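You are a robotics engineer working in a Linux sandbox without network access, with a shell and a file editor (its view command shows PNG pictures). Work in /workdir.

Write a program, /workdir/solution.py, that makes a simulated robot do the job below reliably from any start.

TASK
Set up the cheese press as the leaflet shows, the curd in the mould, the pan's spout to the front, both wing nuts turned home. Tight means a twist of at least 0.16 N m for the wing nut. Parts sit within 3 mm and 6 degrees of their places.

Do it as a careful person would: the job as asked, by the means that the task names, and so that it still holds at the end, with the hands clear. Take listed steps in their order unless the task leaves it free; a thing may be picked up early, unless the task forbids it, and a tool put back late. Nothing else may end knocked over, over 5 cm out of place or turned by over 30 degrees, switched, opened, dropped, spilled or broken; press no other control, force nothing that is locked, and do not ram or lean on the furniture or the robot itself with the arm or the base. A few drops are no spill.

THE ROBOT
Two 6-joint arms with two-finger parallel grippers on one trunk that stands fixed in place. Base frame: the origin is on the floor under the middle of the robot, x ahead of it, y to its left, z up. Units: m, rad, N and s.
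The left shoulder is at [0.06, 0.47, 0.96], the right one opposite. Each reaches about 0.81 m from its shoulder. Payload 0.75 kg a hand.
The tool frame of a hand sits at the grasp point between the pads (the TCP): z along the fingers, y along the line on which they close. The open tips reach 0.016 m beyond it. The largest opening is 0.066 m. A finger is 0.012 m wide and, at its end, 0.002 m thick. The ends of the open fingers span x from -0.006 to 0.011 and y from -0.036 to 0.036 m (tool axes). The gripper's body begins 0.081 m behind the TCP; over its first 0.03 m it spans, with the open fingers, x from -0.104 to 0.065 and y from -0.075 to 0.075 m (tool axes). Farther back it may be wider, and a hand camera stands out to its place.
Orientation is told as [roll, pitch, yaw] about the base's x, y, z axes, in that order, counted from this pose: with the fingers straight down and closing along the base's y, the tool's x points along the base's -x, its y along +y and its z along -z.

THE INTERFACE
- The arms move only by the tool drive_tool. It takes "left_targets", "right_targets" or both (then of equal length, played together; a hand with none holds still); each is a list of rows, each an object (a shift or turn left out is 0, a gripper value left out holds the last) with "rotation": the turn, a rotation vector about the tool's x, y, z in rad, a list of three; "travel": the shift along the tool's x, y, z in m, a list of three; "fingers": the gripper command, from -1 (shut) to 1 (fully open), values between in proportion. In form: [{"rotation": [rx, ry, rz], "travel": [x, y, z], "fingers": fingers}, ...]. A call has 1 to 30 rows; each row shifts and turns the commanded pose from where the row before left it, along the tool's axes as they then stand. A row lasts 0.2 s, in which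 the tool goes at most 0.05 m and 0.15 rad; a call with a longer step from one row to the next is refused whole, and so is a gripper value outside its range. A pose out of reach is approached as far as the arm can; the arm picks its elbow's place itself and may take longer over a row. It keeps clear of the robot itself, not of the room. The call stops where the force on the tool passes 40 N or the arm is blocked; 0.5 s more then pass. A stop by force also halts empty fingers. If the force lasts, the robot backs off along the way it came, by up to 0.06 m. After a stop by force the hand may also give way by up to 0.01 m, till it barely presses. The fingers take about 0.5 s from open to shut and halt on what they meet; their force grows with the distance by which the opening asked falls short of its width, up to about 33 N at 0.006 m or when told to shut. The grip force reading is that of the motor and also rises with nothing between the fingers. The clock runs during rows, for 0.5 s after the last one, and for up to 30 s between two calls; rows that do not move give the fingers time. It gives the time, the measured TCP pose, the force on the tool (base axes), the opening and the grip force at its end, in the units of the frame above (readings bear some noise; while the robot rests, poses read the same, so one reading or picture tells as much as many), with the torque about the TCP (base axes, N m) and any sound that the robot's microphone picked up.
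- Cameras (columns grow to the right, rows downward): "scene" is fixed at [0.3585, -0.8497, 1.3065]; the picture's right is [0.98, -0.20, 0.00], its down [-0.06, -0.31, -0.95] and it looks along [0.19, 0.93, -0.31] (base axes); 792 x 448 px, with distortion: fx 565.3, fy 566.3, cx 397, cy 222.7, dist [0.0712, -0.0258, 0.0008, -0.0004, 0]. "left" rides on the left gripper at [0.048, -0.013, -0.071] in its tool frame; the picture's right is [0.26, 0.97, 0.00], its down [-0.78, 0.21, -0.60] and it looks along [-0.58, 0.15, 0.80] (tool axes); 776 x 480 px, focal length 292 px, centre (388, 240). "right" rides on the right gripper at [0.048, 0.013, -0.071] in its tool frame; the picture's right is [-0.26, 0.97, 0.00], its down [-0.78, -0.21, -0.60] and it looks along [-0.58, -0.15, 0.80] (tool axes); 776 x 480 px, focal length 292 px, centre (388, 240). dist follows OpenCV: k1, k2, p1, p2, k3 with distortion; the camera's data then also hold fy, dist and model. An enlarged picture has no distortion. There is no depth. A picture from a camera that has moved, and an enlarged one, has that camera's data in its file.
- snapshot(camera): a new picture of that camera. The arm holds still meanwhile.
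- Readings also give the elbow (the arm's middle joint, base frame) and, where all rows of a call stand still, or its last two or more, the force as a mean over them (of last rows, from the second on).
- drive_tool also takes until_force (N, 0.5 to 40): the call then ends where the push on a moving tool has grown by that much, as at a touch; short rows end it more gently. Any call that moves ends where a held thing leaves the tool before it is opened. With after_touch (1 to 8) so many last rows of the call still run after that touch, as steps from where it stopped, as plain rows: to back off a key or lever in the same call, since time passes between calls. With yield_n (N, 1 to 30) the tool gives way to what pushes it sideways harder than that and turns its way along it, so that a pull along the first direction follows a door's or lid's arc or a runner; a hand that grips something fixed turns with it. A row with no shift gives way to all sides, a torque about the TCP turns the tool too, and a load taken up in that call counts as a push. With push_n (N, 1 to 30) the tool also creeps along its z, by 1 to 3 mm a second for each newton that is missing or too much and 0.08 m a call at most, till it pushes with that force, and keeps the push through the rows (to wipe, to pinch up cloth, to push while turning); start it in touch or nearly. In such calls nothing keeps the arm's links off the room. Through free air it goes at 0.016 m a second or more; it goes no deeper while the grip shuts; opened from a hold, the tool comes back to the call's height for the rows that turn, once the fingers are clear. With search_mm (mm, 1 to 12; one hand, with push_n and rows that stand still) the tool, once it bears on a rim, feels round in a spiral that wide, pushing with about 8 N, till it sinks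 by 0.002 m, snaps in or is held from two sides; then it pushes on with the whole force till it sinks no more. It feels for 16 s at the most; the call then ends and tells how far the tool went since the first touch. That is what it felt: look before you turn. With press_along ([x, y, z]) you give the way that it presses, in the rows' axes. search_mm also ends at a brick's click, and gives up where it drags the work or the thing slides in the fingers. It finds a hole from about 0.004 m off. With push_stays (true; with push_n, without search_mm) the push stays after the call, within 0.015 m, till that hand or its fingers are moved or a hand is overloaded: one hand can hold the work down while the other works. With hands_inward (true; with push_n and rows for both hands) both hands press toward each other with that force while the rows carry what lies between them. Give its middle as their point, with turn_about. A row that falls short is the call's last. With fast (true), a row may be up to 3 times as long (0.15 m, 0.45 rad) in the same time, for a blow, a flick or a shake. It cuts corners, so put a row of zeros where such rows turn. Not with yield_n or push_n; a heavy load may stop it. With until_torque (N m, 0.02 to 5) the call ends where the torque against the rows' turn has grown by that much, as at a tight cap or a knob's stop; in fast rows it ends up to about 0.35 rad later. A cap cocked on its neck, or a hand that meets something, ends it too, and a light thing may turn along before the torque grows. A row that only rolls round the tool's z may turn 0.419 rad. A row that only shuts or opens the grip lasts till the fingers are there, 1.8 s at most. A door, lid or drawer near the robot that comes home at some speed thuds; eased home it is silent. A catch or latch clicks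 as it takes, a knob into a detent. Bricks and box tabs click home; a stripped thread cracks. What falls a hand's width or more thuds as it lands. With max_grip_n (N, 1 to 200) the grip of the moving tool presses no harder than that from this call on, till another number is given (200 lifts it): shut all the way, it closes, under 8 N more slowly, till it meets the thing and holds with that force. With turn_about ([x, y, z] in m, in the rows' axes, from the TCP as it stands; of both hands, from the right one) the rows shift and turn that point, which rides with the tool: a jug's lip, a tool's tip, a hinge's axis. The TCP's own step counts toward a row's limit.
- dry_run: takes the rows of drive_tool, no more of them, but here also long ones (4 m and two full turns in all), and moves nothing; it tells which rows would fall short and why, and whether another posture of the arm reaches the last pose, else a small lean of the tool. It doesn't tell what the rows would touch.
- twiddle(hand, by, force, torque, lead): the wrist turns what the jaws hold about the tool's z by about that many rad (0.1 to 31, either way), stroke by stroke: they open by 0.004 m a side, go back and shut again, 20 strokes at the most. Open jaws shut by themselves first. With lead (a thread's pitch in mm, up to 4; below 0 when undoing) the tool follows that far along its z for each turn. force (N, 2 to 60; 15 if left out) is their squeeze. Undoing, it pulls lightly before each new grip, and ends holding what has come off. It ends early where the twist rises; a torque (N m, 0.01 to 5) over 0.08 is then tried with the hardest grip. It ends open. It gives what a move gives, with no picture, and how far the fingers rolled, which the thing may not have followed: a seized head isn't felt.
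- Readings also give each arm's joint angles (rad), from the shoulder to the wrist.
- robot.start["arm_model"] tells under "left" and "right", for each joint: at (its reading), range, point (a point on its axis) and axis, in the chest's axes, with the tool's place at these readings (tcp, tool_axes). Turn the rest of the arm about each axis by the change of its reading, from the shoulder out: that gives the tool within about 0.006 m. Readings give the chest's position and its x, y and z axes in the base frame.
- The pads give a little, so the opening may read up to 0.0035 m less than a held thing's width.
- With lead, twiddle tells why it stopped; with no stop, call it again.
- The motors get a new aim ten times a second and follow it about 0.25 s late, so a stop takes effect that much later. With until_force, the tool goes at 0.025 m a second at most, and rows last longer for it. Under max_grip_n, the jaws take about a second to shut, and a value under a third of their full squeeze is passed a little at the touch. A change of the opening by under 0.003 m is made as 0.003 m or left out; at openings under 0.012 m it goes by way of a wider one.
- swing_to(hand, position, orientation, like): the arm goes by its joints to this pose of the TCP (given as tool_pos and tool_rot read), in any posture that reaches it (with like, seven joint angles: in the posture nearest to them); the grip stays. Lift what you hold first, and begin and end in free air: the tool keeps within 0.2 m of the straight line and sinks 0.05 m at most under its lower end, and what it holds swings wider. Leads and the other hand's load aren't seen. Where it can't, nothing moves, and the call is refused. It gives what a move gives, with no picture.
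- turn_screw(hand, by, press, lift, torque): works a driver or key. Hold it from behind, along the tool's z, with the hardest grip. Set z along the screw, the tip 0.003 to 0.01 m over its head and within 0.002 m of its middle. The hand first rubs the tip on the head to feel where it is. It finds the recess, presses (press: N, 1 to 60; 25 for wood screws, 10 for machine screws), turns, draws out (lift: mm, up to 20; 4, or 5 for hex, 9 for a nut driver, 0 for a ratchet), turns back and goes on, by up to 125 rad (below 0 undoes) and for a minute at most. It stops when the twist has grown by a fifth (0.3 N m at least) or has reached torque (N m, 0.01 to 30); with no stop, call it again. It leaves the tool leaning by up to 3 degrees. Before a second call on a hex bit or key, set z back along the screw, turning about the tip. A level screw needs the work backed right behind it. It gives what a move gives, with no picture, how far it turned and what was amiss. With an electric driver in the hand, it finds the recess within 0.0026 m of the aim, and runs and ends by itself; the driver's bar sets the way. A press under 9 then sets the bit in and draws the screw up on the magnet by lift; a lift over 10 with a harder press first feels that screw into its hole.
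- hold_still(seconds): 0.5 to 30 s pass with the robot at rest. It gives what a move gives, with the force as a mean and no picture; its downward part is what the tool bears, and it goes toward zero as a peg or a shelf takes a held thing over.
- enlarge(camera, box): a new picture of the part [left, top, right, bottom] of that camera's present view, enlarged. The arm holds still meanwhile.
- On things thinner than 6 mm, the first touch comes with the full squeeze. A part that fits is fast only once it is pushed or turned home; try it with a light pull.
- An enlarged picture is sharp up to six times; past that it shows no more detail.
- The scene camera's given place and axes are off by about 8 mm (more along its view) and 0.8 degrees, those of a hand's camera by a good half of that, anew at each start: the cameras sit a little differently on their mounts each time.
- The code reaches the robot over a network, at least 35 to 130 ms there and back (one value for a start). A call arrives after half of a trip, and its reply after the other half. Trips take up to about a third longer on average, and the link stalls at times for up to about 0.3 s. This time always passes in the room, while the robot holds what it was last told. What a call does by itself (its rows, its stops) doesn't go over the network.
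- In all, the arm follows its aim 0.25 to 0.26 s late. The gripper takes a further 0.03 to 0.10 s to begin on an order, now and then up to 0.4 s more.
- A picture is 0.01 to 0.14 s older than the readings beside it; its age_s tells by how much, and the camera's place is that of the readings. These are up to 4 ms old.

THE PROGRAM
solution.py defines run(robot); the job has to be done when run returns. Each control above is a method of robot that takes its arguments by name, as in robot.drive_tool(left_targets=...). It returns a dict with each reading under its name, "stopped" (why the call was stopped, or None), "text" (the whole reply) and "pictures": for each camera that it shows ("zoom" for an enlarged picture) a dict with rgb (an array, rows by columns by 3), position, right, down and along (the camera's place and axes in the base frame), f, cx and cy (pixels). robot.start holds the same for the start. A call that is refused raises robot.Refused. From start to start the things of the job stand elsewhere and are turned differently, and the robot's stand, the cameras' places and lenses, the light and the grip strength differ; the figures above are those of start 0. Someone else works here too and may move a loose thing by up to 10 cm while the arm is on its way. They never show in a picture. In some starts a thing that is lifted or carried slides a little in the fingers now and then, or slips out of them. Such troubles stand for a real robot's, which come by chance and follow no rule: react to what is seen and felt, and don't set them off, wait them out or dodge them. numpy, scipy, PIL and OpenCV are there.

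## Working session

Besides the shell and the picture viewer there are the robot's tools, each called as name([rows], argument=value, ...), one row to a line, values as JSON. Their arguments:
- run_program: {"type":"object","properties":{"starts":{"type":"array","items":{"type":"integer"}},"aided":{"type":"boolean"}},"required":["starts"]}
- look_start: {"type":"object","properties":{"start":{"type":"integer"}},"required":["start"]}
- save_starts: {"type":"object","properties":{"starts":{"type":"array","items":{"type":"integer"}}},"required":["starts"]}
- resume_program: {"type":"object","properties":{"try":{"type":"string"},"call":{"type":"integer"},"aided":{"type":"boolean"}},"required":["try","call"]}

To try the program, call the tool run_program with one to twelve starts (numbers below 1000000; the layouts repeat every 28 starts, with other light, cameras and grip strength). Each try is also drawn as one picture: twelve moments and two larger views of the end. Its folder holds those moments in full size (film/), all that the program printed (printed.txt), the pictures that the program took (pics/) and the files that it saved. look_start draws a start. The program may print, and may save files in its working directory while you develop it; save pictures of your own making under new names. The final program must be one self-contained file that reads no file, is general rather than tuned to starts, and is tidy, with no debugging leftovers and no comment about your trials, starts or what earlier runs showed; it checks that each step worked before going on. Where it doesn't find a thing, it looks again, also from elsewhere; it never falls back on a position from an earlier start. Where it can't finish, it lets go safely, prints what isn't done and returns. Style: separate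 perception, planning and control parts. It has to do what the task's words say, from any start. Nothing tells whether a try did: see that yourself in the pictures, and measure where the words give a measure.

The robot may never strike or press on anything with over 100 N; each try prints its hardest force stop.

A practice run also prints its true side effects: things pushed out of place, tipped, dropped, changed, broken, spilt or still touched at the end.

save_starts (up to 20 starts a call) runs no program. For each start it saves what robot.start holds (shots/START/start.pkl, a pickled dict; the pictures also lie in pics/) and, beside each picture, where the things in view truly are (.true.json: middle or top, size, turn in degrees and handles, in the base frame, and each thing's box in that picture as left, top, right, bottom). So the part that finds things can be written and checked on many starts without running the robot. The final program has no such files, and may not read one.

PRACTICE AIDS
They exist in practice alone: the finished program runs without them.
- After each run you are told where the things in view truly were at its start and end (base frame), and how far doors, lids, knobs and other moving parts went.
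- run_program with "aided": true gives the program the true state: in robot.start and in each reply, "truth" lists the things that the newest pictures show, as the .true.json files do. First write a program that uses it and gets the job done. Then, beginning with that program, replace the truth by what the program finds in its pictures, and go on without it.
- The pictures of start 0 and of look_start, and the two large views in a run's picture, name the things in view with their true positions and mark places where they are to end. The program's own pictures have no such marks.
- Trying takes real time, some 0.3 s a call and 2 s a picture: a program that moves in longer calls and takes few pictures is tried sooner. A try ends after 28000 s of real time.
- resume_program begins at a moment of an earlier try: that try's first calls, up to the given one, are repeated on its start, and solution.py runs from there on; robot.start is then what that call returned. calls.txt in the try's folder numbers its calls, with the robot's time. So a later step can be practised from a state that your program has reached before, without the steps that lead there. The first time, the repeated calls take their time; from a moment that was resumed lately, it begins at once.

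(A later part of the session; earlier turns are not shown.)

```bash
cd /workdir && cat src/g_plan.py
```

```text
# ======================================================================================
# PLANNING
# ======================================================================================

CHANCE = np.random.default_rng(0)


class NoWay(Trouble):
    """No plan was found."""


# ---- Room for the hand, and postures that suit the arm ----------------------------------

@dataclass
class Probe:
    """A hand, with points all over it and its load, and the least margin that they have to keep."""
    shape: Shape
    points: np.ndarray
    least: float

    def margins(self, points):
        """The finger tips may come nearest to other things."""
        return np.maximum(np.minimum(0.1 * (FINGER_TIP[2] - points[..., 2]), 8 * MM), self.least)


@functools.lru_cache(64)
def hand_probe(opening):
    shape = hand_shape(opening)
    tips = np.concatenate([blade.skin(4 * MM) for blade in shape.solids[:2]])
    return Probe(shape, np.concatenate([tips[tips[:, 2] > 0], *[blade.skin(10 * MM) for blade in shape.solids[:2]],
                                        *[solid.skin(22 * MM) for solid in shape.solids[2:]]]), 0.2 * MM)


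def travel_probe(opening, load=None):
    """The hand with what it holds, all with one margin."""
    hand = hand_probe(round(opening, 3))
    points = hand.points[::2]
    if load:
        shape = load.thing.kind.shape
        points = np.r_[points, carry(load.pose, shape.skin(max(6 * MM, shape.radius / 8)))]
    return Probe(hand.shape, points, 15 * MM)


def tightness(margin, distance):
    """One where a margin is just kept, more where it is not."""
    return (margin + 3 * MM) / np.maximum(distance + 3 * MM, 1e-5)


class Room:
    """Everything that an arm has to keep clear of."""
    FAR, LIMB_RADIUS, LIMB_MARGIN = 0.06, 0.035, 0.012
    LIMB = np.outer(np.linspace(0, FOREARM, 11), Z)
    ROD_POINTS = np.stack(combinations([-ROD_X, ROD_X], [0], np.arange(ROD_TOP - 3 * MM, 0.04, -0.012)), 1)
    PEDESTAL = Lathe([(0, -100), (110, -100), (110, 60), (0, 60)])

    def __init__(self, world, arms, without=(), more=()):
        self.world = world
        self.solids = [Placed(solid, pose) for shape, pose in [*world.bodies(without), *more] for solid in shape.solids]
        self.solids += [Placed(self.PEDESTAL, shift(arm.shoulder)) for arm in arms]
        self.rods = carry(world.base.pose, self.ROD_POINTS)
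        self.bounds = np.array([(solid.corners.min(0) - self.FAR, solid.corners.max(0) + self.FAR) for solid in self.solids])

    def distance(self, points, floor=True):
        flat = points.reshape(-1, 3)
        x, y, z = flat.T.copy()
        nearest = np.minimum(self.world.room_behind(flat), 0.2)
        if floor:
            nearest = np.minimum(nearest, z - self.world.height)
        involved = ((self.bounds[:, 0] < flat.max(0)) & (self.bounds[:, 1] > flat.min(0))).all(1)
        for index in np.flatnonzero(involved):
            low, high = self.bounds[index]
            near = np.flatnonzero((z < high[2]) & (x > low[0]) & (x < high[0]) & (y > low[1]) & (y < high[1]))
            nearest[near] = np.minimum(nearest[near], self.solids[index].distance(flat[near]))
        return nearest.reshape(points.shape[:-1])

    def crowding(self, arm, postures, probe):
        """For each posture the worst tightness. The thin rods are also held against the whole hand."""
        _, fore, _, tool = link_poses(arm.shoulder, postures)
        distance = self.distance(np.concatenate([carry(fore, self.LIMB), carry(tool, probe.points)], -2))
        limb, hand = np.split(distance, [len(self.LIMB)], -1)
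        rods = carry(invert(tool), self.rods)
        near, gaps = (abs(rods - [0, 0, -0.09]) < 0.14).all(-1), np.ones(rods.shape[:-1])
        gaps[near] = probe.shape.distance(rods[near]) - 4 * MM
        return np.max([tightness(self.LIMB_MARGIN, limb - self.LIMB_RADIUS).max(-1),
                       tightness(probe.margins(probe.points), hand).max(-1), tightness(probe.margins(rods), gaps).max(-1)], 0)


def ramp(value, start, end):
    """Zero at the start, one at the end and infinite beyond."""
    share = (value - start) / (end - start)
    return np.where(share <= 1, np.maximum(share, 0) ** 2, np.inf)


def strain(q):
    """The cost of a posture: the arm is steered best away from its limits and from stretched joints."""
    slack = np.minimum(q - JOINT_RANGE[0], JOINT_RANGE[1] - q).min(-1)
    return (2 * ramp(q[..., 2], 1.1, 0.52) + ramp(q[..., 2], 2.3, 2.7) + ramp(q[..., 4], 0.6, 0.25)
            + ramp(slack, 0.25, 0.06) + 0.5 * ramp(abs(q[..., 3]), 0.8, 2.1) + 0.02 * q[..., 5] ** 2)


def strain_along(postures):
    """The strain of a move through postures, which must not lie on both sides of a joint's gap."""
    return np.where(abs(np.diff(postures, axis=-2)).max((-1, -2)) < 1.2, strain(postures).max(-1), np.inf)


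def cheapest_route(starts, ends, costs, true_cost):
    """A cheap route from the first node to the last, and its cost.

    The costs of the links are estimates; a link's true cost is asked for only when it is on the most promising route.
    The longer the search takes, the more readily it makes do with the best route that it knows.
    """
    usable = np.isfinite(costs)
    last = max(starts.max(), ends.max())
    graph = csr_matrix((costs[usable] + 1e-6, (starts[usable], ends[usable])), shape=(last + 1, last + 1))
    true_cost, best, least = functools.cache(true_cost), None, np.inf
    for rounds in range(1500):
        totals, before = dijkstra(graph, indices=0, return_predecessors=True)
        if least <= totals[last] * (1 + rounds / 400):
            break
        route = [last]
        while route[0]:
            route.insert(0, before[route[0]])
        for link in itertools.pairwise(route):
            graph[link] = true_cost(*link) + 1e-6
        cost = sum(true_cost(*link) for link in itertools.pairwise(route))
        best, least = (route, cost) if cost < least else (best, least)
    return best, least


# ---- Paths ------------------------------------------------------------------------------

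PARKED = np.array([-0.2, -0.8, 1.85, 0, 1.8, 0])


def waypoints(arm, start, goal):
    """Postures that may lie on a way between two others: round each of them, mixtures of both, and drawn in."""
    near = []
    up, back, home = combinations([0, 0.025, 0.06, 0.12, 0.2, 0.28], [0, 0.04, 0.1], [0, 0.06, 0.15])
    for end in (start, goal):
        tool = tool_pose(arm.shoulder, end)
        inward = unit((arm.shoulder - place_of(tool)) * [1, 1, 0])
        near.append(arm.posture(shift(np.outer(up, Z) + np.outer(home, inward) - np.outer(back, tool[:3, 2])) @ tool)[1:])
        near.append(end + CHANCE.normal([0, -0.3, 0, 0, 0, 0], [0.2, 0.2, 0.25, 0.3, 0.4, 0.5], (40, 6)))
    mixed = start + CHANCE.choice([0, 0.5, 1], (150, 6)) * (goal - start)
    mixed[:, 1:3] += CHANCE.uniform([-0.9, -0.4], [0, 0.5], (150, 2))
    mixed[100:, 3:5] = CHANCE.uniform([-1, 0.5], [1, 1.9], (50, 2))
    drawn_in = [np.r_[end[0], PARKED[1:3], wrist[3:]] for end in (start, goal) for wrist in (end, PARKED)]
    postures = np.concatenate([*near, mixed, drawn_in, [PARKED * arm.mirror]])
    return postures[np.isfinite(strain(postures))]


def plan_path(room, arm, goal):
    """Postures through which the arm gets to a goal. Near its ends the path may be as tight as they are.

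    Where that can be done, a load is kept low and over the counter, and the lightly held curd upright.
    """
    world, probe = room.world, travel_probe(arm.opening, arm.load)
    nodes = np.concatenate([[arm.q], waypoints(arm, arm.q, goal), [goal]])
    crowding = room.crowding(arm, nodes, probe)
    tips, ends_room = place_of(tool_pose(arm.shoulder, nodes[[0, -1]])), 0.9 / crowding[[0, -1]] - 0.02
    reach = np.array([0.6, 0.6, 0.45, 0.2, 0.2, 0.08])
    lengths = cdist(nodes * reach, nodes * reach)

    def unease(postures, crowding):
        tools = tool_pose(arm.shoulder, postures)
        places = place_of(tools)
        away = cdist(places, tips)
        wanted, needed = (ends_room + 10 * away).min(1).clip(0.1, 1), (ends_room + 2 * away).min(1).clip(0.1, 0.6)
        costs = 3 * (crowding.clip(0.35, 1.5) - 0.35) + 100 * np.maximum(wanted - 1 / crowding, 0)
        costs[1 / crowding < needed] = np.inf
        if arm.load:
            margin = (places[:, :2] - [world.front, world.side]).min(1)
            costs += 6 * (1 - margin / 0.06).clip(0, 2) + 3 * (places[:, 2] - world.height)
            costs += (arm.load.thing.kind is CURD) * 40 * np.sin(slant(tools @ arm.load.pose)) ** 2
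        return costs

    def true_cost(a, b):
        postures = np.linspace(nodes[a], nodes[b], 3 + int(lengths[a, b] / 0.012))[1:-1]
        for sample in (postures[::6], postures):
            costs = unease(sample, room.crowding(arm, sample, probe))
            if np.isinf(costs).any():
                break
        return 0.04 + lengths[a, b] * (1 + costs.mean())

    costs = unease(nodes, crowding)
    costs[[0, -1]] = costs[[0, -1]].clip(0, 2)
    starts, ends = combinations(np.arange(len(nodes) - 1), np.arange(1, len(nodes)))
    estimates = 0.04 + (lengths[starts, ends] + 1e-6) * (1.25 + 0.4 * (costs[starts] + costs[ends]))
    route, _ = cheapest_route(starts, ends, estimates, true_cost)
    if route is None:
        raise NoWay(f"no free way for the {arm.side} arm")
    return nodes[route[1:]]


def plan_view(room, arms, points, directions, distance):
    """The arm and posture from which an empty hand best sees some points, from about a distance and one of some directions."""
    azimuth, lean, stretch = combinations(circle(24), np.arange(-75, 76, 15) * DEG, [1, 1.3, 1.7])
    hands, sight, options = leaning(azimuth, lean), unit(np.array([-0.3, 0, 1])), []
    for arm in arms:
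        eyes = points.mean(0) - carry(hands, sight) * (distance * stretch)[:, None]
        postures = arm.posture(shift(eyes - carry(hands, place_of(arm.mount))) @ hands)
        askew = 1 + (carry(hands, sight) @ unit(np.atleast_2d(directions)).T).min(1)
        costs = strain(postures) + 6 * askew + stretch + 0.1 * norm(postures - arm.q, axis=1)
        options += [(cost, arm, q) for cost, q in zip(costs, postures) if np.isfinite(cost)]
    best, least = None, np.inf
    for cost, arm, q in sorted(options, key=lambda option: option[0]):
        if cost > least:
            break
        eye = place_of(tool_pose(arm.shoulder, q) @ arm.mount)
        cost += 6 * (np.min([solid.entry(eye, points - eye) for solid in room.solids], 0) < 0.97).mean()
        if cost < least and room.crowding(arm, q, travel_probe(FULL_OPENING)) < 0.5:
            best, least = (arm, q), cost
    if best is None:
        raise NoWay("no place to look from")
    return best


# ---- Grips ------------------------------------------------------------------------------

FINGER_PLAY, CURD_GRIP = 14 * MM, 5
APPROACH = 45 * MM
LEANS, BACKHANDED = np.arange(-110, 111, 10) * DEG, np.array([-150, -135, -120, 120, 135, 150]) * DEG
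STEEP = LEANS[abs(LEANS) < 1.1]


@dataclass
class Grip:
    """The tool's pose in the frame of a thing, how wide the thing is there, and whether the thing is already held so."""
    tool: np.ndarray
    width: float
    cost: float = 0.0
    held: bool = False

    @property
    def opening(self):
        return round(min(self.width + FINGER_PLAY, FULL_OPENING), 3)


def pinches(x, y, z, width, depth, azimuth=0.0, leans=LEANS, cost=0.0):
    """Grips with level jaws on a point of a thing, the finger tips reaching some depth past it."""
    points = np.stack(np.broadcast_arrays(x, y, z + 0 * leans), 1) * MM
    tools = shift(points) @ leaning(azimuth, leans) @ shift(depth * MM * Z - FINGER_TIP)
    return [Grip(tool, width * MM, cost + 0.2 * lean ** 2) for tool, lean in zip(tools, leans)]


def wall_pinches(radius, z, width, depth, bearings, cost=0.0):
    return [grip for bearing in bearings for side in (-1, 1) for grip in pinches(
        radius * math.cos(bearing), radius * math.sin(bearing), z, width, depth, bearing + side * math.pi / 2, STEEP, cost)]


GRIPS = {
    PAN: wall_pinches(58.2, 14, 3.6, 5, np.arange(-45, 226, 15) * DEG),
    GRID: wall_pinches(51, 25, 4, 5, [0]) + pinches(51, 0, 24, 20, 7, cost=1) + pinches(51, 0, 24, 20, 7, math.pi, cost=1)
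    + wall_pinches(42.9, 5.2 + 5 * abs(np.sin(STEEP)), 4.3, 0, circle(12)[1:], cost=12),
    MOULD: wall_pinches(38, 69, 3.3, 6, [0]),
    CURD: pinches(0, 0, 47, 60, 5),
    FOLLOWER: pinches(0, 0, 22, 18, 5),
    PUSHER: pinches(0, 0, 38, 36, 6) + pinches(0, 0, 57, 12, 3, cost=1) + pinches(0, 0, 28, 36, 6, leans=BACKHANDED),
    BAR: [grip for x in (-30, 0, 30) for grip in pinches(x, 0, 14, 36, 6, cost=abs(x) / 40)],
    SPRING: pinches(0, 0, 20, 17.4, 5) + pinches(0, 0, 30, 17.4, 5, cost=0.2),
    WASHER: pinches(0, 0, 3, 28, 4) + pinches(0, 0, 0.4 + 5 * abs(np.sin(LEANS)) + 4 * np.cos(LEANS), 28, 4, cost=0.5),
    NUT: pinches(0, 0, 18.5, 46, 4, math.pi / 2) + pinches(0, 0, 18.5, 46, 2, math.pi / 2, cost=1)
    + pinches(0, 0, 18.5, 46, 4, math.pi / 2, BACKHANDED),
}


@functools.cache
def symmetries(kind):
    turns = turn(Z, circle(round(2 * math.pi / kind.period) if kind.period else 24))
    flipped = shift(kind.shape.centre) @ UPSIDE_DOWN @ shift(-kind.shape.centre)
    return np.concatenate([turns, turns @ flipped]) if kind.reversible else turns


@functools.cache
def grips_for(kind):
    """The grips in which the open hand stays out of the thing itself, and the camera far enough off to see past it."""
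    eyes = place_of(np.array([*CAMERA_MOUNT.values()]))
    return [grip for grip in GRIPS[kind] if kind.shape.distance(carry(grip.tool, eyes)).min() > 30 * MM
            and kind.shape.distance(carry(grip.tool, hand_probe(grip.opening).points)).min() > -0.5 * MM]


# ---- Carrying a thing to its place, if need be by way of the counter and the other hand ----

@dataclass(eq=False)
class Spot:
    """Where a thing is taken or let go, how far it travels up from there, and the cost of using the place.

    A spot with a giver lies in the air: there that arm hands the thing to the other.
    """
    pose: np.ndarray
    rise: float = 0.03
    cost: float = 0.0
    final: bool = False
    giver: "Arm" = None


@dataclass
class Visit:
    """A hand at a spot, with its grip as seen in the spot's frame."""
    arm: "Arm"
    spot: Spot
    grip: Grip
    cost: float


def visit_tools(spot, tools, steps=1):
    """The poses of a visit: the empty hand moves along its fingers, the loaded one straight up or down."""
    shares = np.linspace(0, 1, steps + 1)[:, None]
    tools = tools[..., None, :, :]
    return np.concatenate([tools @ shift(-APPROACH * shares[:0:-1] * Z), shift(spot.rise * shares * Z) @ tools], -3)


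def visit_strain(arm, spot, tools, floor):
    """The strain of visits; it ignores all obstacles but the floor."""
    costs = np.full(tools.shape[:-2], np.inf)
    likely = (abs(tools[..., 2, 1]) < 0.4) & (tools[..., 2, 2] < 0.4)
    likely &= norm(place_of(tools) - WRIST_TO_TCP * tools[..., :3, 2] - arm.shoulder, axis=-1) < 0.6
    if spot.giver:
        outward = np.sign(arm.shoulder[1])
        likely &= ((tools[..., 1, 3] - spot.pose[1, 3]) * outward > 0.025) & (tools[..., 1, 2] * outward < -0.55)
    likely[likely] = carry(tools[likely], HAND_CORNERS)[..., 2].min(-1) > floor
    if likely.any():
        costs[likely] = strain_along(arm.posture(visit_tools(spot, tools[likely])))
    return costs


def best_visit(room, arm, spot, kind, grip):
    """The best of the alike grips that a thing's symmetry offers at a spot, or None.

    A hold cannot be chosen any more, so it may do with less room, and its finger tips may touch down first.
    """
    variants = symmetries(kind) @ grip.tool
    costs = visit_strain(arm, spot, spot.pose @ variants, room.world.height)
    steps, best = 2 + int(spot.rise / 0.025), None
    pose, limit = (shift(2.5 * MM * Z) @ spot.pose, 1.5) if grip.held else (spot.pose, 1.0)
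    for index in np.argsort(costs)[:np.isfinite(costs).sum()]:
        if best and best.cost < costs[index] + 0.7:
            break
        postures = arm.posture(visit_tools(spot, pose @ variants[index], steps))
        crowding = room.crowding(arm, postures[:steps + 1], hand_probe(grip.opening)).max()
        if crowding < limit:
            crowding = max(crowding, room.crowding(arm, postures[steps:], hand_probe(grip.width)).max())
        cost = costs[index] + 2 * ramp(crowding, 0.4, limit)
        if cost < (best.cost if best else np.inf):
            best = Visit(arm, spot, Grip(variants[index], grip.width), cost)
    return best


def starting_spots(thing, rise):
    """Where a thing lies, and poses a little turned from that, into which the closing jaws would push it."""
    kind, spots = thing.kind, [Spot(thing.pose, rise)]
    axes = {BAR: 12 * thing.pose[:3, 0], NUT: 12 * thing.pose[:3, 2], GRID: 22 * Z, PUSHER: 20 * Z, SPRING: 20 * Z}
    if kind in axes:
        pivot = shift(carry(thing.pose @ GRIPS[kind][len(LEANS) // 2].tool, FINGER_TIP - 5 * MM * Z))
        spots += [Spot(pivot @ turn(axes[kind], way * DEG) @ invert(pivot) @ thing.pose, rise, 2) for way in (-1, 1)]
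    return spots


def stagings(world, thing, keep_out=(), rests=None):
    """Free and level places on and between the boards where a thing can be put down, most of them where both arms get."""
    kind, spots = thing.kind, []
    others = Room(world, [], [thing, *world.all(BOARD)], keep_out)
    skin = CHANCE.permutation(kind.shape.skin(kind.shape.radius / 5))[:60]
    farthest = np.max([board.corners[:, :2].max(0) for board in world.all(BOARD)], 0)
    for rest in rests or kind.rests:
        count = 8000 if kind.shape.radius > 0.05 else 2500
        poses = turn(Z, CHANCE.uniform(0, 2 * math.pi, count)) @ rest @ shift(-kind.shape.centre)
        poses[:, 0, 3] += world.front + CHANCE.uniform(0.02, CHANCE.choice([0.2, 0.42], count))
        poses[:, 1, 3] += CHANCE.normal(0, CHANCE.choice([0.1, 0.4], count))
        centres = carry(poses, kind.shape.centre)
        stand = centres[:, None] + (carry(poses, skin) - centres[:, None]) * (0.4 if kind is BAR else 1)
        stand += 6 * MM * unit((stand - centres[:, None]) * [1, 1, 0])
        grounds = world.ground(stand.reshape(-1, 3)).reshape(count, -1)
        poses[:, 2, 3] += grounds[:, 0] - carry(poses[0], kind.shape.corners)[:, 2].min()
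        margins = (stand[..., :2] - [world.front, world.side]).min((1, 2))
        chosen = (np.ptp(grounds, axis=1) < MM) & (margins > 0.012) & (centres[:, :2] < farthest).all(1)
        poses, margins = poses[chosen], margins[chosen]
        points = carry(poses, skin)
        level = world.ground(points.reshape(-1, 3)).reshape(len(poses), -1).max(1) < points[..., 2].min(1) + MM
        costs = ramp(others.distance(points, floor=False).min(1), 0.04, 0.012) + ramp(margins, 0.06, 0.012)
        costs += 2 * (rest is ON_ITS_SIDE and not kind.period)
        usable = level & np.isfinite(costs)
        spots += [Spot(pose, cost=cost) for pose, cost in zip(poses[usable], costs[usable])][:500]
    return [spots[index] for index in CHANCE.permutation(len(spots))]


def meeting_places(world, arms, thing):
    """Where else a thing can go from hand to hand: the long bar in the air, a small thing on top of the seated bar."""
    if thing.kind is not BAR:
        along, yaw = combinations([-0.05, -0.027, 0.027, 0.05], circle(12)[:6 if thing.kind.period else 1])
        poses = world.base.pose @ shift(np.outer(along, X) + BAR_TOP * Z) @ turn(Z, yaw)
        return [Spot(pose, cost=3) for pose in poses if any(part.kind is BAR for part in world.press)]
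    ahead, aside, up, yaw = combinations([0.04, 0.08, 0.13], [-0.12, -0.06, 0, 0.06, 0.12], [0.07, 0.14, 0.22, 0.29],
                                         np.array([70, 90, 110]) * DEG)
    poses = shift(np.stack([world.front + ahead, aside, world.height + up], 1)) @ turn(Z, yaw)
    gaps = Room(world, arms, [thing]).distance(carry(poses, thing.kind.shape.skin(0.012))).min(1)
    costs = 1 + 3 * up + ramp(gaps, 0.05, 0.025)
    return [Spot(pose, cost=cost, giver=arm) for pose, cost in zip(poses, costs) if np.isfinite(cost) for arm in arms]


LEG_COST = 4.0


def plan_transfer(world, arms, thing, goals, rise=0.03):
    """The visits in which a thing is taken and put down, in turn, until it is at one of the goals.

    If an arm already holds the thing, the first visit is the one in which it is put down.
    """
    room, kind = Room(world, arms, [thing]), thing.kind
    holder = next((arm for arm in arms if arm.load), None)
    grips = grips_for(kind) + ([Grip(invert(holder.load.pose), holder.load.width, np.inf, True)] if holder else [])
    variants = symmetries(kind) @ np.array([grip.tool for grip in grips])[:, None]
    hands = list(itertools.product(arms, grips))
    fees, sides = LEG_COST + np.array([grip.cost for _, grip in hands]), np.arange(len(hands)) // len(grips)

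    starts = [] if holder else starting_spots(thing, rise)

    def solve(stops):
        """The nodes are the outset, the spots, the hands with each grip, and the end."""
        spots = [None, *starts, *stops]
        first_hand, end = len(spots), len(spots) + len(hands)
        visit = functools.cache(lambda spot, hand: best_visit(
            room, hands[hand - first_hand][0], spots[spot], kind, hands[hand - first_hand][1]))
        strains = np.array([np.concatenate([visit_strain(arm, spot, spot.pose @ variants, world.height).min(1)
                                            for arm in arms]) for spot in spots[1:]]) + 0.3
        spot_costs, finals = np.array([spot.cost for spot in spots[1:]]), np.array([spot.final for spot in spots[1:]])
        givers = np.array([arms.index(spot.giver) if spot.giver else -1 for spot in spots[1:]])
        at, by = np.nonzero(np.isfinite(strains))
        no_taking, no_putting = finals[at] | (givers[at] == sides[by]), (at < len(starts)) | (givers[at] == 1 - sides[by])
        links = [(1 + at, first_hand + by, np.where(no_taking, np.inf, strains[at, by] + fees[by])),
                 (first_hand + by, 1 + at, np.where(no_putting, np.inf, strains[at, by] + spot_costs[at])),
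                 *[([1 + index], [end], [0]) for index in np.flatnonzero(finals)],
                 *[([0], [1 + index], [spot.cost]) for index, spot in enumerate(starts)]]
        if holder:
            links.append(([0], [first_hand + (arms.index(holder) + 1) * len(grips) - 1], [0]))

        def true_cost(a, b):
            if a == 0 or b == end:
                return spots[b].cost if b < first_hand else 0
            found = visit(min(a, b), max(a, b))
            return found.cost + (fees[b - first_hand] if a < b else spots[b].cost) if found else np.inf

        route, cost = cheapest_route(*joined(links), true_cost)
        return route and [visit(*sorted(link)) for link in itertools.pairwise(route[1:-1])], cost

    visits, cost = solve(goals)
    if cost > (1 if holder else 2) * LEG_COST + 3:
        spots, meetings = stagings(world, thing), meeting_places(world, arms, thing)
        visits, cost = solve(goals + meetings + spots[:len(spots) * 8 // max(8, len(grips))])
        if not visits:
            visits, cost = solve(goals + meetings + spots)
    if not visits:
        raise NoWay(f"no way to bring the {kind.name} to its place")
    return visits


def plan_sightings(room, arm, tool, points, pitches):
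    """Two postures round a tool pose from which the camera sees some points past the fingers and their load."""
    bearing, away, up, pitch = combinations(circle(12), [0.025, 0.05, 0.09, 0.16], [0.005, 0.03, 0.07], pitches)
    offsets = turn(Z, bearing)[:, :3, 0] * away[:, None] + np.outer(up, Z)
    postures = np.r_[[arm.posture(tool)], arm.posture(shift(offsets) @ tool @ turn(Y, pitch))]
    postures = postures[np.isfinite(strain(postures)) & (abs(postures - postures[0]).max(1) < 1)]
    crowding = room.crowding(arm, postures, travel_probe(arm.opening, arm.load))
    costs, sights = strain(postures) + 2 * ramp(crowding, 0.45, max(0.9, 1.01 * crowding[0])), []
    for index, place in enumerate(tool_pose(arm.shoulder, postures)):
        view = blank_view(place @ arm.mount)
        hiding = [(fingers_shape(arm.opening), place), (arm.load.thing.kind.shape, place @ arm.load.pose)]
        costs[index] += 8 * norm(place_of(place) - place_of(tool)) - 6 * math.sqrt(view.shows(points, hiding).mean())
        sights.append(unit(points.mean(0) - view.eye))
    first = costs.argmin()
    second = (costs - 4 * norm(np.array(sights) - sights[first], axis=1).clip(0, 0.45)).argmin()
    return sorted(postures[[first, second]], key=lambda posture: norm(posture - arm.q))
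```

```bash
cd /workdir && cat src/f_world.py src/e_search.py
```

```text
# ---- What is known of the workplace ------------------------------------------------------

@dataclass(eq=False)
class Thing:
    kind: Kind
    pose: np.ndarray

    @property
    def body(self):
        return self.kind.shape, self.pose

    @property
    def centre(self):
        return carry(self.pose, self.kind.shape.centre)

    @property
    def corners(self):
        return carry(self.pose, self.kind.shape.corners)

    def distance(self, points):
        return self.kind.shape.distance(carry(invert(self.pose), points))


@dataclass
class Load:
    """A held thing: its pose in the tool frame and its width there; its pose when it last slid, and how well it was seen."""
    thing: Thing
    pose: np.ndarray
    width: float
    anchor: np.ndarray = None
    support: float = 0.5


class World:
    """The counter, the things on it and the backdrop: the leaflet and whatever else stands behind the work."""
    BACKDROP_SLOPE = 0.4

    def __init__(self, height):
        self.height, self.things, self.fixtures = height, [], []
        self.seated = {}
        self.front, self.side = None, None
        self.chart, self.backdrop = None, None

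    def all(self, kind):
        return [thing for thing in self.things if thing.kind is kind]

    @property
    def base(self):
        return self.all(BASE)[0]

    @property
    def press(self):
        return [self.base, *self.seated.values()]

    @property
    def stack(self):
        """The parts of the press that stay put: the bar rocks on the pusher, with all that it carries."""
        return [self.base, *[part for step, part in self.seated.items() if not step.on_rod]]

    def part(self, kind):
        return next(part for part in self.press if part.kind is kind)

    def move_press(self, pose):
        """Takes the parts that are seated along with the base."""
        for part in self.seated.values():
            part.pose = levelled(pose) @ invert(self.base.pose) @ part.pose
        self.base.pose = levelled(pose)

    def with_pose(self, thing, pose):
        """A copy in which one thing stands elsewhere."""
        world = copy.copy(self)
        world.things = [Thing(other.kind, pose) if other is thing else other for other in self.things]
        return world

    def without(self, thing):
        world = copy.copy(self)
        world.things = [other for other in self.things if other is not thing]
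        return world

    def bodies(self, without=()):
        return [thing.body for thing in self.things if thing not in without] + self.fixtures

    def hiding(self, shots, things):
        """The bodies that may hide some things in pictures; a camera's own load is among the shot's blockers."""
        return self.bodies([*things, *self.all(BOARD), *[shot.arm.load.thing for shot in shots if shot.arm.load]])

    def ground(self, points):
        """The height of the counter, board, rest or plinth under points."""
        points = np.atleast_2d(points)
        floors = [board.body for board in self.all(BOARD)] + [(PLINTH, base.pose) for base in self.all(BASE)]
        heights = np.full(len(points), self.height)
        for shape, pose in floors + [body for body in self.fixtures if body[0] is RESTS]:
            top = shape.corners[:, 2].max()
            probes = carry(invert(pose), points) * [1, 1, 0] + (top - MM) * Z
            heights = np.where(shape.distance(probes) < 0, np.maximum(heights, self.height + top), heights)
        return heights

    def room_behind(self, points):
        """How far points are from the backdrop."""
        if self.backdrop is None:
            return np.ones(len(points))
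        sheared = points[:, :2] - np.outer(points[:, 2] - self.height, [self.BACKDROP_SLOPE, 0])
        return map_coordinates(self.backdrop, self.chart.pixel(sheared).T[::-1], order=0, mode="nearest")

    def has_room_for(self, thing):
        """Whether a thing could be there: near the boards, before the backdrop and in no other thing."""
        centre = thing.centre[None]
        for other in self.things:
            solid, gap = (PLINTH, -5 * MM) if other.kind is BASE else (other.kind.shape.hull, 6 * MM)
            if (other.kind is not BOARD or thing.kind is BOARD) and Placed(solid, other.pose).distance(centre)[0] < gap:
                return False
        if self.backdrop is None:
            return centre[0, 0] < 0.7
        return (self.room_behind(centre)[0] > -0.05 and centre[0, 0] > self.front - 0.02
                and min(board.distance(centre)[0] for board in self.all(BOARD)) < 0.22)

    def chart_counter(self, survey):
        """Finds the counter's edges, which are a little beyond the boards, and the backdrop."""
        self.chart, dark = survey.chart, survey.share("dark", 0)
        spots = np.dstack([self.chart.spots, np.full(self.chart.spots.shape[:2], self.height + 5 * MM)])
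        x, y = spots[:, 0, 0], spots[0, :, 1]
        near, self.side = np.min([board.corners[:, :2].min(0) for board in self.all(BOARD)], 0)
        beyond = (np.median(dark[:, abs(y) < 0.3], axis=1) < 0.5) & (x < near - 0.01)
        self.front = np.clip(x[beyond].max(initial=0), near - 0.045, near - 0.012)
        known = np.any([thing.distance(spots.reshape(-1, 3)) < 8 * MM for thing in self.things], 0).reshape(dark.shape)
        behind = np.outer(x > min(board.centre[0] for board in self.all(BOARD)) + 0.135, y > self.side - 0.07)
        foreign = cv2.morphologyEx(np.uint8((dark < 0.25) & behind & ~known), cv2.MORPH_OPEN, np.ones((15, 15)))
        foreign = cv2.morphologyEx(np.maximum.accumulate(foreign, 0), cv2.MORPH_CLOSE, np.ones((1, 41)))
        self.backdrop = (distance_transform_edt(1 - foreign) - distance_transform_edt(foreign)) * self.chart.cell

    def chart_fixtures(self, survey):
        """One of the boards carries two rests and two stakes."""
        wood = survey.share("wood", 20 * MM)
        marks = np.array([solid.corners.mean(0) for solid in STAKES.solids + RESTS.solids])
        marks = np.r_[marks[:2], marks[2:] + 16 * MM * X, marks[2:] - 16 * MM * X]
        poses = [board.pose @ turn(Z, angle) for board in self.all(BOARD) for angle in (0, math.pi)]
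        pose = max(poses, key=lambda pose: np.median(map_coordinates(wood, survey.chart.pixel(carry(pose, marks)).T[::-1])))
        self.fixtures = [(RESTS, pose), (STAKES, pose)]


SURE, DOUBTFUL = 0.48, 0.25


def best_heading(views, shape, pose, angles, others=()):
    """Of some turns of a round thing about its axis, the one at which the pictures show its spout, tab or wings."""
    feature, turned = Shape(*shape.solids[1:]), pose @ turn(Z, angles)
    traces = [trace_body(views, feature, pose, pose, 4 * MM, [(shape, pose), *others], 2 * MM) for pose in turned]
    scores = np.array([matched_edges(trace, np.zeros(6), 1.2)[1].sum() / (trace.weight.sum() + 10) if trace else 0
                       for trace in traces])
    return turned[(np.roll(scores, 1) + 2 * scores + np.roll(scores, -1)).argmax()]


def measure_afresh(world, shots, kind, pose):
    """Fits a thing from a rough guess; returns it with the share of its edges that were found."""
    shape, centre = kind.shape, carry(pose, kind.shape.centre)
    ground = world.ground(centre)[0]
    pose = shift((ground - world.height) * Z) @ pose
    views, others = best_views(shots, np.array([*centre[:2], ground + 0.01]), 5), world.bodies(world.all(BOARD))
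    propped = world.ground(carry(pose, shape.corners * 1.1)).max() > ground and kind not in (BASE, BOARD)
    tilt = 10 * DEG if propped or slant(pose) > 1 else 1 * DEG
    reach = np.clip(shape.radius / 4, 6 * MM, 12 * MM)
    spread = np.r_[reach / 2, reach / 2, 4 * MM if propped else 1 * MM, tilt, tilt, 10 * DEG]
    pose, support = fit_pose(views, shape, pose, spread, [reach, reach / 2, 3 * MM], others=others)
    if kind.period == 2 * math.pi:
        pose = best_heading(views, shape, pose, circle(120), others)
    pose, support = fit_pose(views, shape, pose, spread / 2, np.array([4, 2, 1.5]) * MM, others=others)
    shown, whole = (sum(len(visible_edges(view, shape, pose, hiding)[0]) for view in views) for hiding in (others, ()))
    return Thing(kind, pose), support * min(1, len(views) / 2, 1.5 * shown / max(whole, 1))


def search(world, survey, kind, near=None):
    """Things of a kind that are not yet known, with their support: first the sure ones, then the doubtful."""
    doubtful = []
    for _, pose in sorted(survey.guesses(kind), key=lambda guess: -guess[0]):
        guess = Thing(kind, pose)
        if world.has_room_for(guess) and (near is None or norm(guess.centre[:2] - near[:2]) < 0.2):
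            thing, support = measure_afresh(world, survey.shots, kind, pose)
            if support > SURE and world.has_room_for(thing):
                yield thing, support
            else:
                doubtful.append((thing, support))
            if len(doubtful) > 0.6 / kind.shape.radius:
                break
    for thing, support in sorted(doubtful, key=lambda find: -find[1])[:4]:
        if support > DOUBTFUL and world.has_room_for(thing):
            yield thing, support


# ---- Keeping track of things ---------------------------------------------------------------

SEEN, FAINT = 0.3, 0.22


def doubt(across, upward, tilt, spin):
    """How far a pose may be off, from millimetres and degrees."""
    return np.array([across * MM, across * MM, upward * MM, tilt * DEG, tilt * DEG, spin * DEG])


def narrowing(reach):
    """Search widths that halve down to a millimetre."""
    return [*reach * MM / 2.0 ** np.arange(math.ceil(math.log2(reach))), MM]


def measure_thing(world, shots, thing, spread, reach, enough=SEEN):
    """Corrects the pose of a thing from pictures; false if they do not show it there.

    The pan's heading hangs on its shiny spout alone, so it is left to best_heading. A spring's outline
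    tells neither its tilt nor its distance, and a washer that is seen edge on tells its tilt poorly.
    """
    sight = unit(thing.centre - shots[-1].eye)
    middle = shift(carry(thing.pose, thing.kind.shape.centre * Z)) @ turn(Z, math.atan2(sight[1], sight[0]))
    spread = spread * {PAN: [1, 1, 1, 1, 1, 0], SPRING: [sight[2] ** 4, 1, 0.3, 0, 0, 1],
                       WASHER: [1, 1, 0.5, 0.15, 0.15, 0]}.get(thing.kind, 1)
    pose, support = seek_pose(shots, *thing.body, spread, narrowing(reach), middle, world.hiding(shots, [thing]))
    if support > enough:
        thing.pose = pose
    return support > enough


def measure_on_guide(world, shots, thing, way):
    """Finds a thing that was let go over its seat: there, or hung up on its way down; false if it is not seen."""
    others, fits = world.hiding(shots, [thing]), []
    for lift in [*np.arange(0, way + 6 * MM, 6 * MM), *[-5 * MM] * (thing.kind in (SPRING, WASHER))]:
        pose = shift(lift * Z) @ thing.pose
        spread = doubt(2, 1.5, 5 if lift else 2, 3 * (thing.kind is not PAN))
        pose, support = fit_pose(shots, thing.kind.shape, pose, spread, narrowing(5), shift(place_of(pose)), others)
        fits.append((pose, support - 0.06 * (lift != 0)))
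        if support > SURE:
            break
    pose, support = max(fits, key=lambda fit: fit[1])
    if support > FAINT:
        thing.pose = pose
    return support > FAINT


def fit_press(world, shots, pose, spread, reach):
    """Fits the base with the parts that are stacked on it."""
    whole = Shape(*[Placed(part.kind.shape, invert(world.base.pose) @ part.pose) for part in world.stack])
    return seek_pose(shots, whole, pose, spread, narrowing(reach), None, world.hiding(shots, world.stack))


def measure_press(world, shots, spread, reach):
    """Corrects the pose of the press; false if the pictures do not show it there."""
    pose, support = fit_press(world, shots, world.base.pose, spread, reach)
    if support > SEEN:
        world.move_press(pose)
    return support > SEEN


def search_press(world, survey):
    """Finds the press after it was moved; false if it is not seen."""
    last, guesses = world.base.pose, sorted(survey.guesses(BASE), key=lambda guess: -guess[0])
    poses = [pose @ turn(Z, math.pi * (pose[:3, 0] @ last[:3, 0] < 0)) for _, pose in guesses
             if norm(place_of(pose) - place_of(last)) < 0.2]
    pose, support = max((fit_press(world, best_views(survey.shots, place_of(pose), 4), pose, doubt(6, 1, 0, 8), 14)
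                         for pose in [last, *poses[:5]]), key=lambda fit: fit[1])
    if support > SEEN:
        world.move_press(pose)
    return support > SEEN


def measure_nut(world, shot, nut):
    """Corrects the pose of a nut on its rod, first by its hub and then by its wings; false if it is not seen."""
    hub, others = Shape(NUT.shape.solids[0]), world.hiding([shot], [nut])
    pose, support = fit_pose([shot], *nut.body, doubt(1, 0.7, 0, 4), narrowing(3), others=others)
    if support < 0.6:
        guess = seek_pose([shot], hub, nut.pose, doubt(2, 1.5, 0, 0), narrowing(6), others=others)[0]
        fits = [fit_pose([shot], NUT.shape, best_heading([shot], NUT.shape, start, circle(60) / 2 - 90 * DEG),
                         doubt(1.5, 1, 0, 4), narrowing(4), others=others) for start in (nut.pose, guess)]
        pose, support = max([(pose, support), *fits], key=lambda fit: fit[1])
    if support > SEEN:
        nut.pose = pose
    return support > SEEN


def measure_load(shot, load):
    """Corrects the pose of a thing in the fingers; false if it is not seen."""
    shape = squeezed_curd(load.pose[1, :3], shot.arm.opening) if load.thing.kind is CURD else load.thing.kind.shape
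    views, pivot = [shot.seen_from(shot.tool)], shift(FINGER_TIP - 4 * MM * Z)
    scale, guess = np.repeat([MM, DEG], 3), load.pose if load.anchor is None else load.anchor
    pose, support = fit_pose(views, shape, guess, scale * [2, 1, 2, 2, 4, 2], narrowing(3), pivot)
    slid = load.anchor is None
    if support < max(SEEN, 0.9 * load.support) or shape is BAR.shape:
        other = seek_pose(views, shape, load.pose, scale * [5, 1, 5, 3, 10, 3], narrowing(10), pivot)
        if other[1] > support + 0.05:
            (pose, support), slid = other, True
    if support > FAINT:
        load.pose, load.anchor, load.support = pose, pose if slid else guess, support
    return support > FAINT


def lettering(shot, base, side):
    """How much busier the middle of a long side of the plinth is than its ends."""
    x, z = np.meshgrid(np.arange(-100, 100, 0.4), np.arange(9, 18, 0.4))
    points = carry(base.pose, np.stack([x, np.full_like(x, side * 80), z], -1) * MM)
    strip = shot.colours(shot.project(points)[0]).mean((0, 2))
    busy = abs(np.log(strip / np.convolve(strip, np.ones(15) / 15, "same")))
    return np.median(busy[abs(x[0]) < 48]) / np.median(busy[(abs(x[0]) > 60) & (abs(x[0]) < 95)])


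# ---- Finding things: colours say where to look, edges say what is there -----------------

# The mean and the spread of a material's log brightness, warmth and purple tint.
MATERIALS = {"dark": [(4.0, -0.03, -0.01), (0.35, 0.08, 0.03)], "board": [(4.35, 0.34, 0.07), (0.3, 0.1, 0.035)],
             "wood": [(4.95, 0.25, -0.06), (0.3, 0.06, 0.03)], "brass": [(4.4, 0.52, -0.23), (0.5, 0.13, 0.08)],
             "curd": [(5.2, 0.1, -0.07), (0.25, 0.045, 0.025)], "green": [(4.8, -0.07, -0.45), (0.3, 0.07, 0.1)],
             "blue": [(4.7, -0.45, -0.03), (0.3, 0.09, 0.04)], "pale": [(4.95, 0.01, 0.0), (0.4, 0.06, 0.025)]}


def material_odds(rgb):
    """How likely each pixel shows each material (0 to 255); the picture's greys set its white balance."""
    tone = np.log(cv2.GaussianBlur(np.float32(rgb), (0, 0), 1.3) + 8) @ np.float32([[0, 0.5, 0.5], [1, 0, -1], [0, -0.5, 0.5]])
    for _ in range(2):
        tone[..., 1:] -= np.median(tone[norm(tone[..., 1:], axis=-1) < 0.2][::20, 1:], axis=0)
    odds = np.array([(1 + np.square((tone - mean) / spread) @ np.float32([1 / 8] * 3)) ** -6
                     for mean, spread in np.float32([*MATERIALS.values()])])
    odds = dict(zip(MATERIALS, odds / (odds.sum(0) + 1e-5)))
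    grey = np.float32(rgb[..., 1])
    glitter = cv2.GaussianBlur(abs(grey - cv2.GaussianBlur(grey, (0, 0), 2)), (0, 0), 2)
    odds["coil"] = (odds["pale"] + odds["dark"]) * glitter ** 2 / (glitter ** 2 + 16 ** 2)
    return {material: np.uint8(255 * share) for material, share in odds.items()}


def best_views(shots, point, count):
    """The shots that show a point largest and most from above."""
    shown = [shot for shot in shots if shot.shows(point[None])[0]]
    return sorted(shown, key=lambda shot: -shot.focal * (shot.eye - point)[2] / norm(shot.eye - point) ** 2)[:count]


def stencil(shape, orientation, cell):
    """Weighs a shape's outline from above against a band round it."""
    half = math.ceil(shape.radius / cell) + 6
    spots = (np.indices((2 * half + 1,) * 2).reshape(2, -1).T - half) * cell
    rays = np.insert(spots, 2, -50, axis=1) @ orientation[:3, :3]
    inside = np.float32(np.isfinite(shape.entry(shape.centre + 50 * orientation[2, :3], rays))).reshape(2 * half + 1, -1)
    band = cv2.dilate(inside, np.ones((11, 11))) - cv2.dilate(inside, np.ones((3, 3)))
    return inside / inside.sum() - band / band.sum()


class Survey:
    """What a number of shots agree to show of the workplace."""
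    CELL, LOW = 2 * MM, 16 * MM

    def __init__(self, shots, height):
        self.shots, self.height, self.chart = shots, height, Chart(*WORKPLACE, self.CELL)
        self.odds = [material_odds(shot.rgb) for shot in shots]
        self.levels = {}

    def share(self, material, level=LOW):
        """The share of a material in the views of each spot on a level above the counter."""
        if level not in self.levels:
            votes, total = 0, 0.02
            for shot, odds in zip(self.shots, self.odds):
                pixels, steepness = self.chart.lookup(shot, self.height + level)
                weight = (steepness > 0.4) * steepness ** 4
                votes += weight * np.array([cv2.remap(layer, pixels, None, cv2.INTER_LINEAR) for layer in odds.values()])
                total += weight
            self.levels[level] = dict(zip(self.odds[0], votes / total / 255))
        return self.levels[level][material]

    def guesses(self, kind):
        """Likely poses of a thing by its colour and outline, with their scores."""
        coarse = math.ceil(kind.shape.radius / 0.045)
        for rest in kind.rests:
            stature = np.ptp(carry(rest, kind.shape.corners)[:, 2])
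            share = self.share(kind.material)
            if 0.036 < stature < 0.1:
                share = np.minimum(share, self.share(kind.material, round(stature, 2)))
            share = cv2.blur(share, (coarse, coarse))[::coarse, ::coarse]
            pattern = stencil(kind.shape, rest, coarse * self.CELL)
            period = 2 * math.pi if rest is ON_ITS_SIDE else kind.period
            yaws = np.arange(0, period + 1e-6, min(0.3, 0.012 / kind.shape.radius))
            scores = np.array([cv2.filter2D(share, -1, cv2.warpAffine(
                pattern, cv2.getRotationMatrix2D((len(pattern) // 2,) * 2, yaw / DEG, 1), pattern.shape)) for yaw in yaws])
            best = scores.max(0)
            for row, column in np.argwhere((best == cv2.dilate(best, np.ones((11, 11)))) & (best > 0.08)):
                pose = turn(Z, yaws[scores[:, row, column].argmax()]) @ rest @ shift(-kind.shape.centre)
                foot = self.height - carry(pose, kind.shape.corners)[:, 2].min()
                yield best[row, column], shift([*self.chart.spots[row * coarse, column * coarse], foot]) @ pose
```

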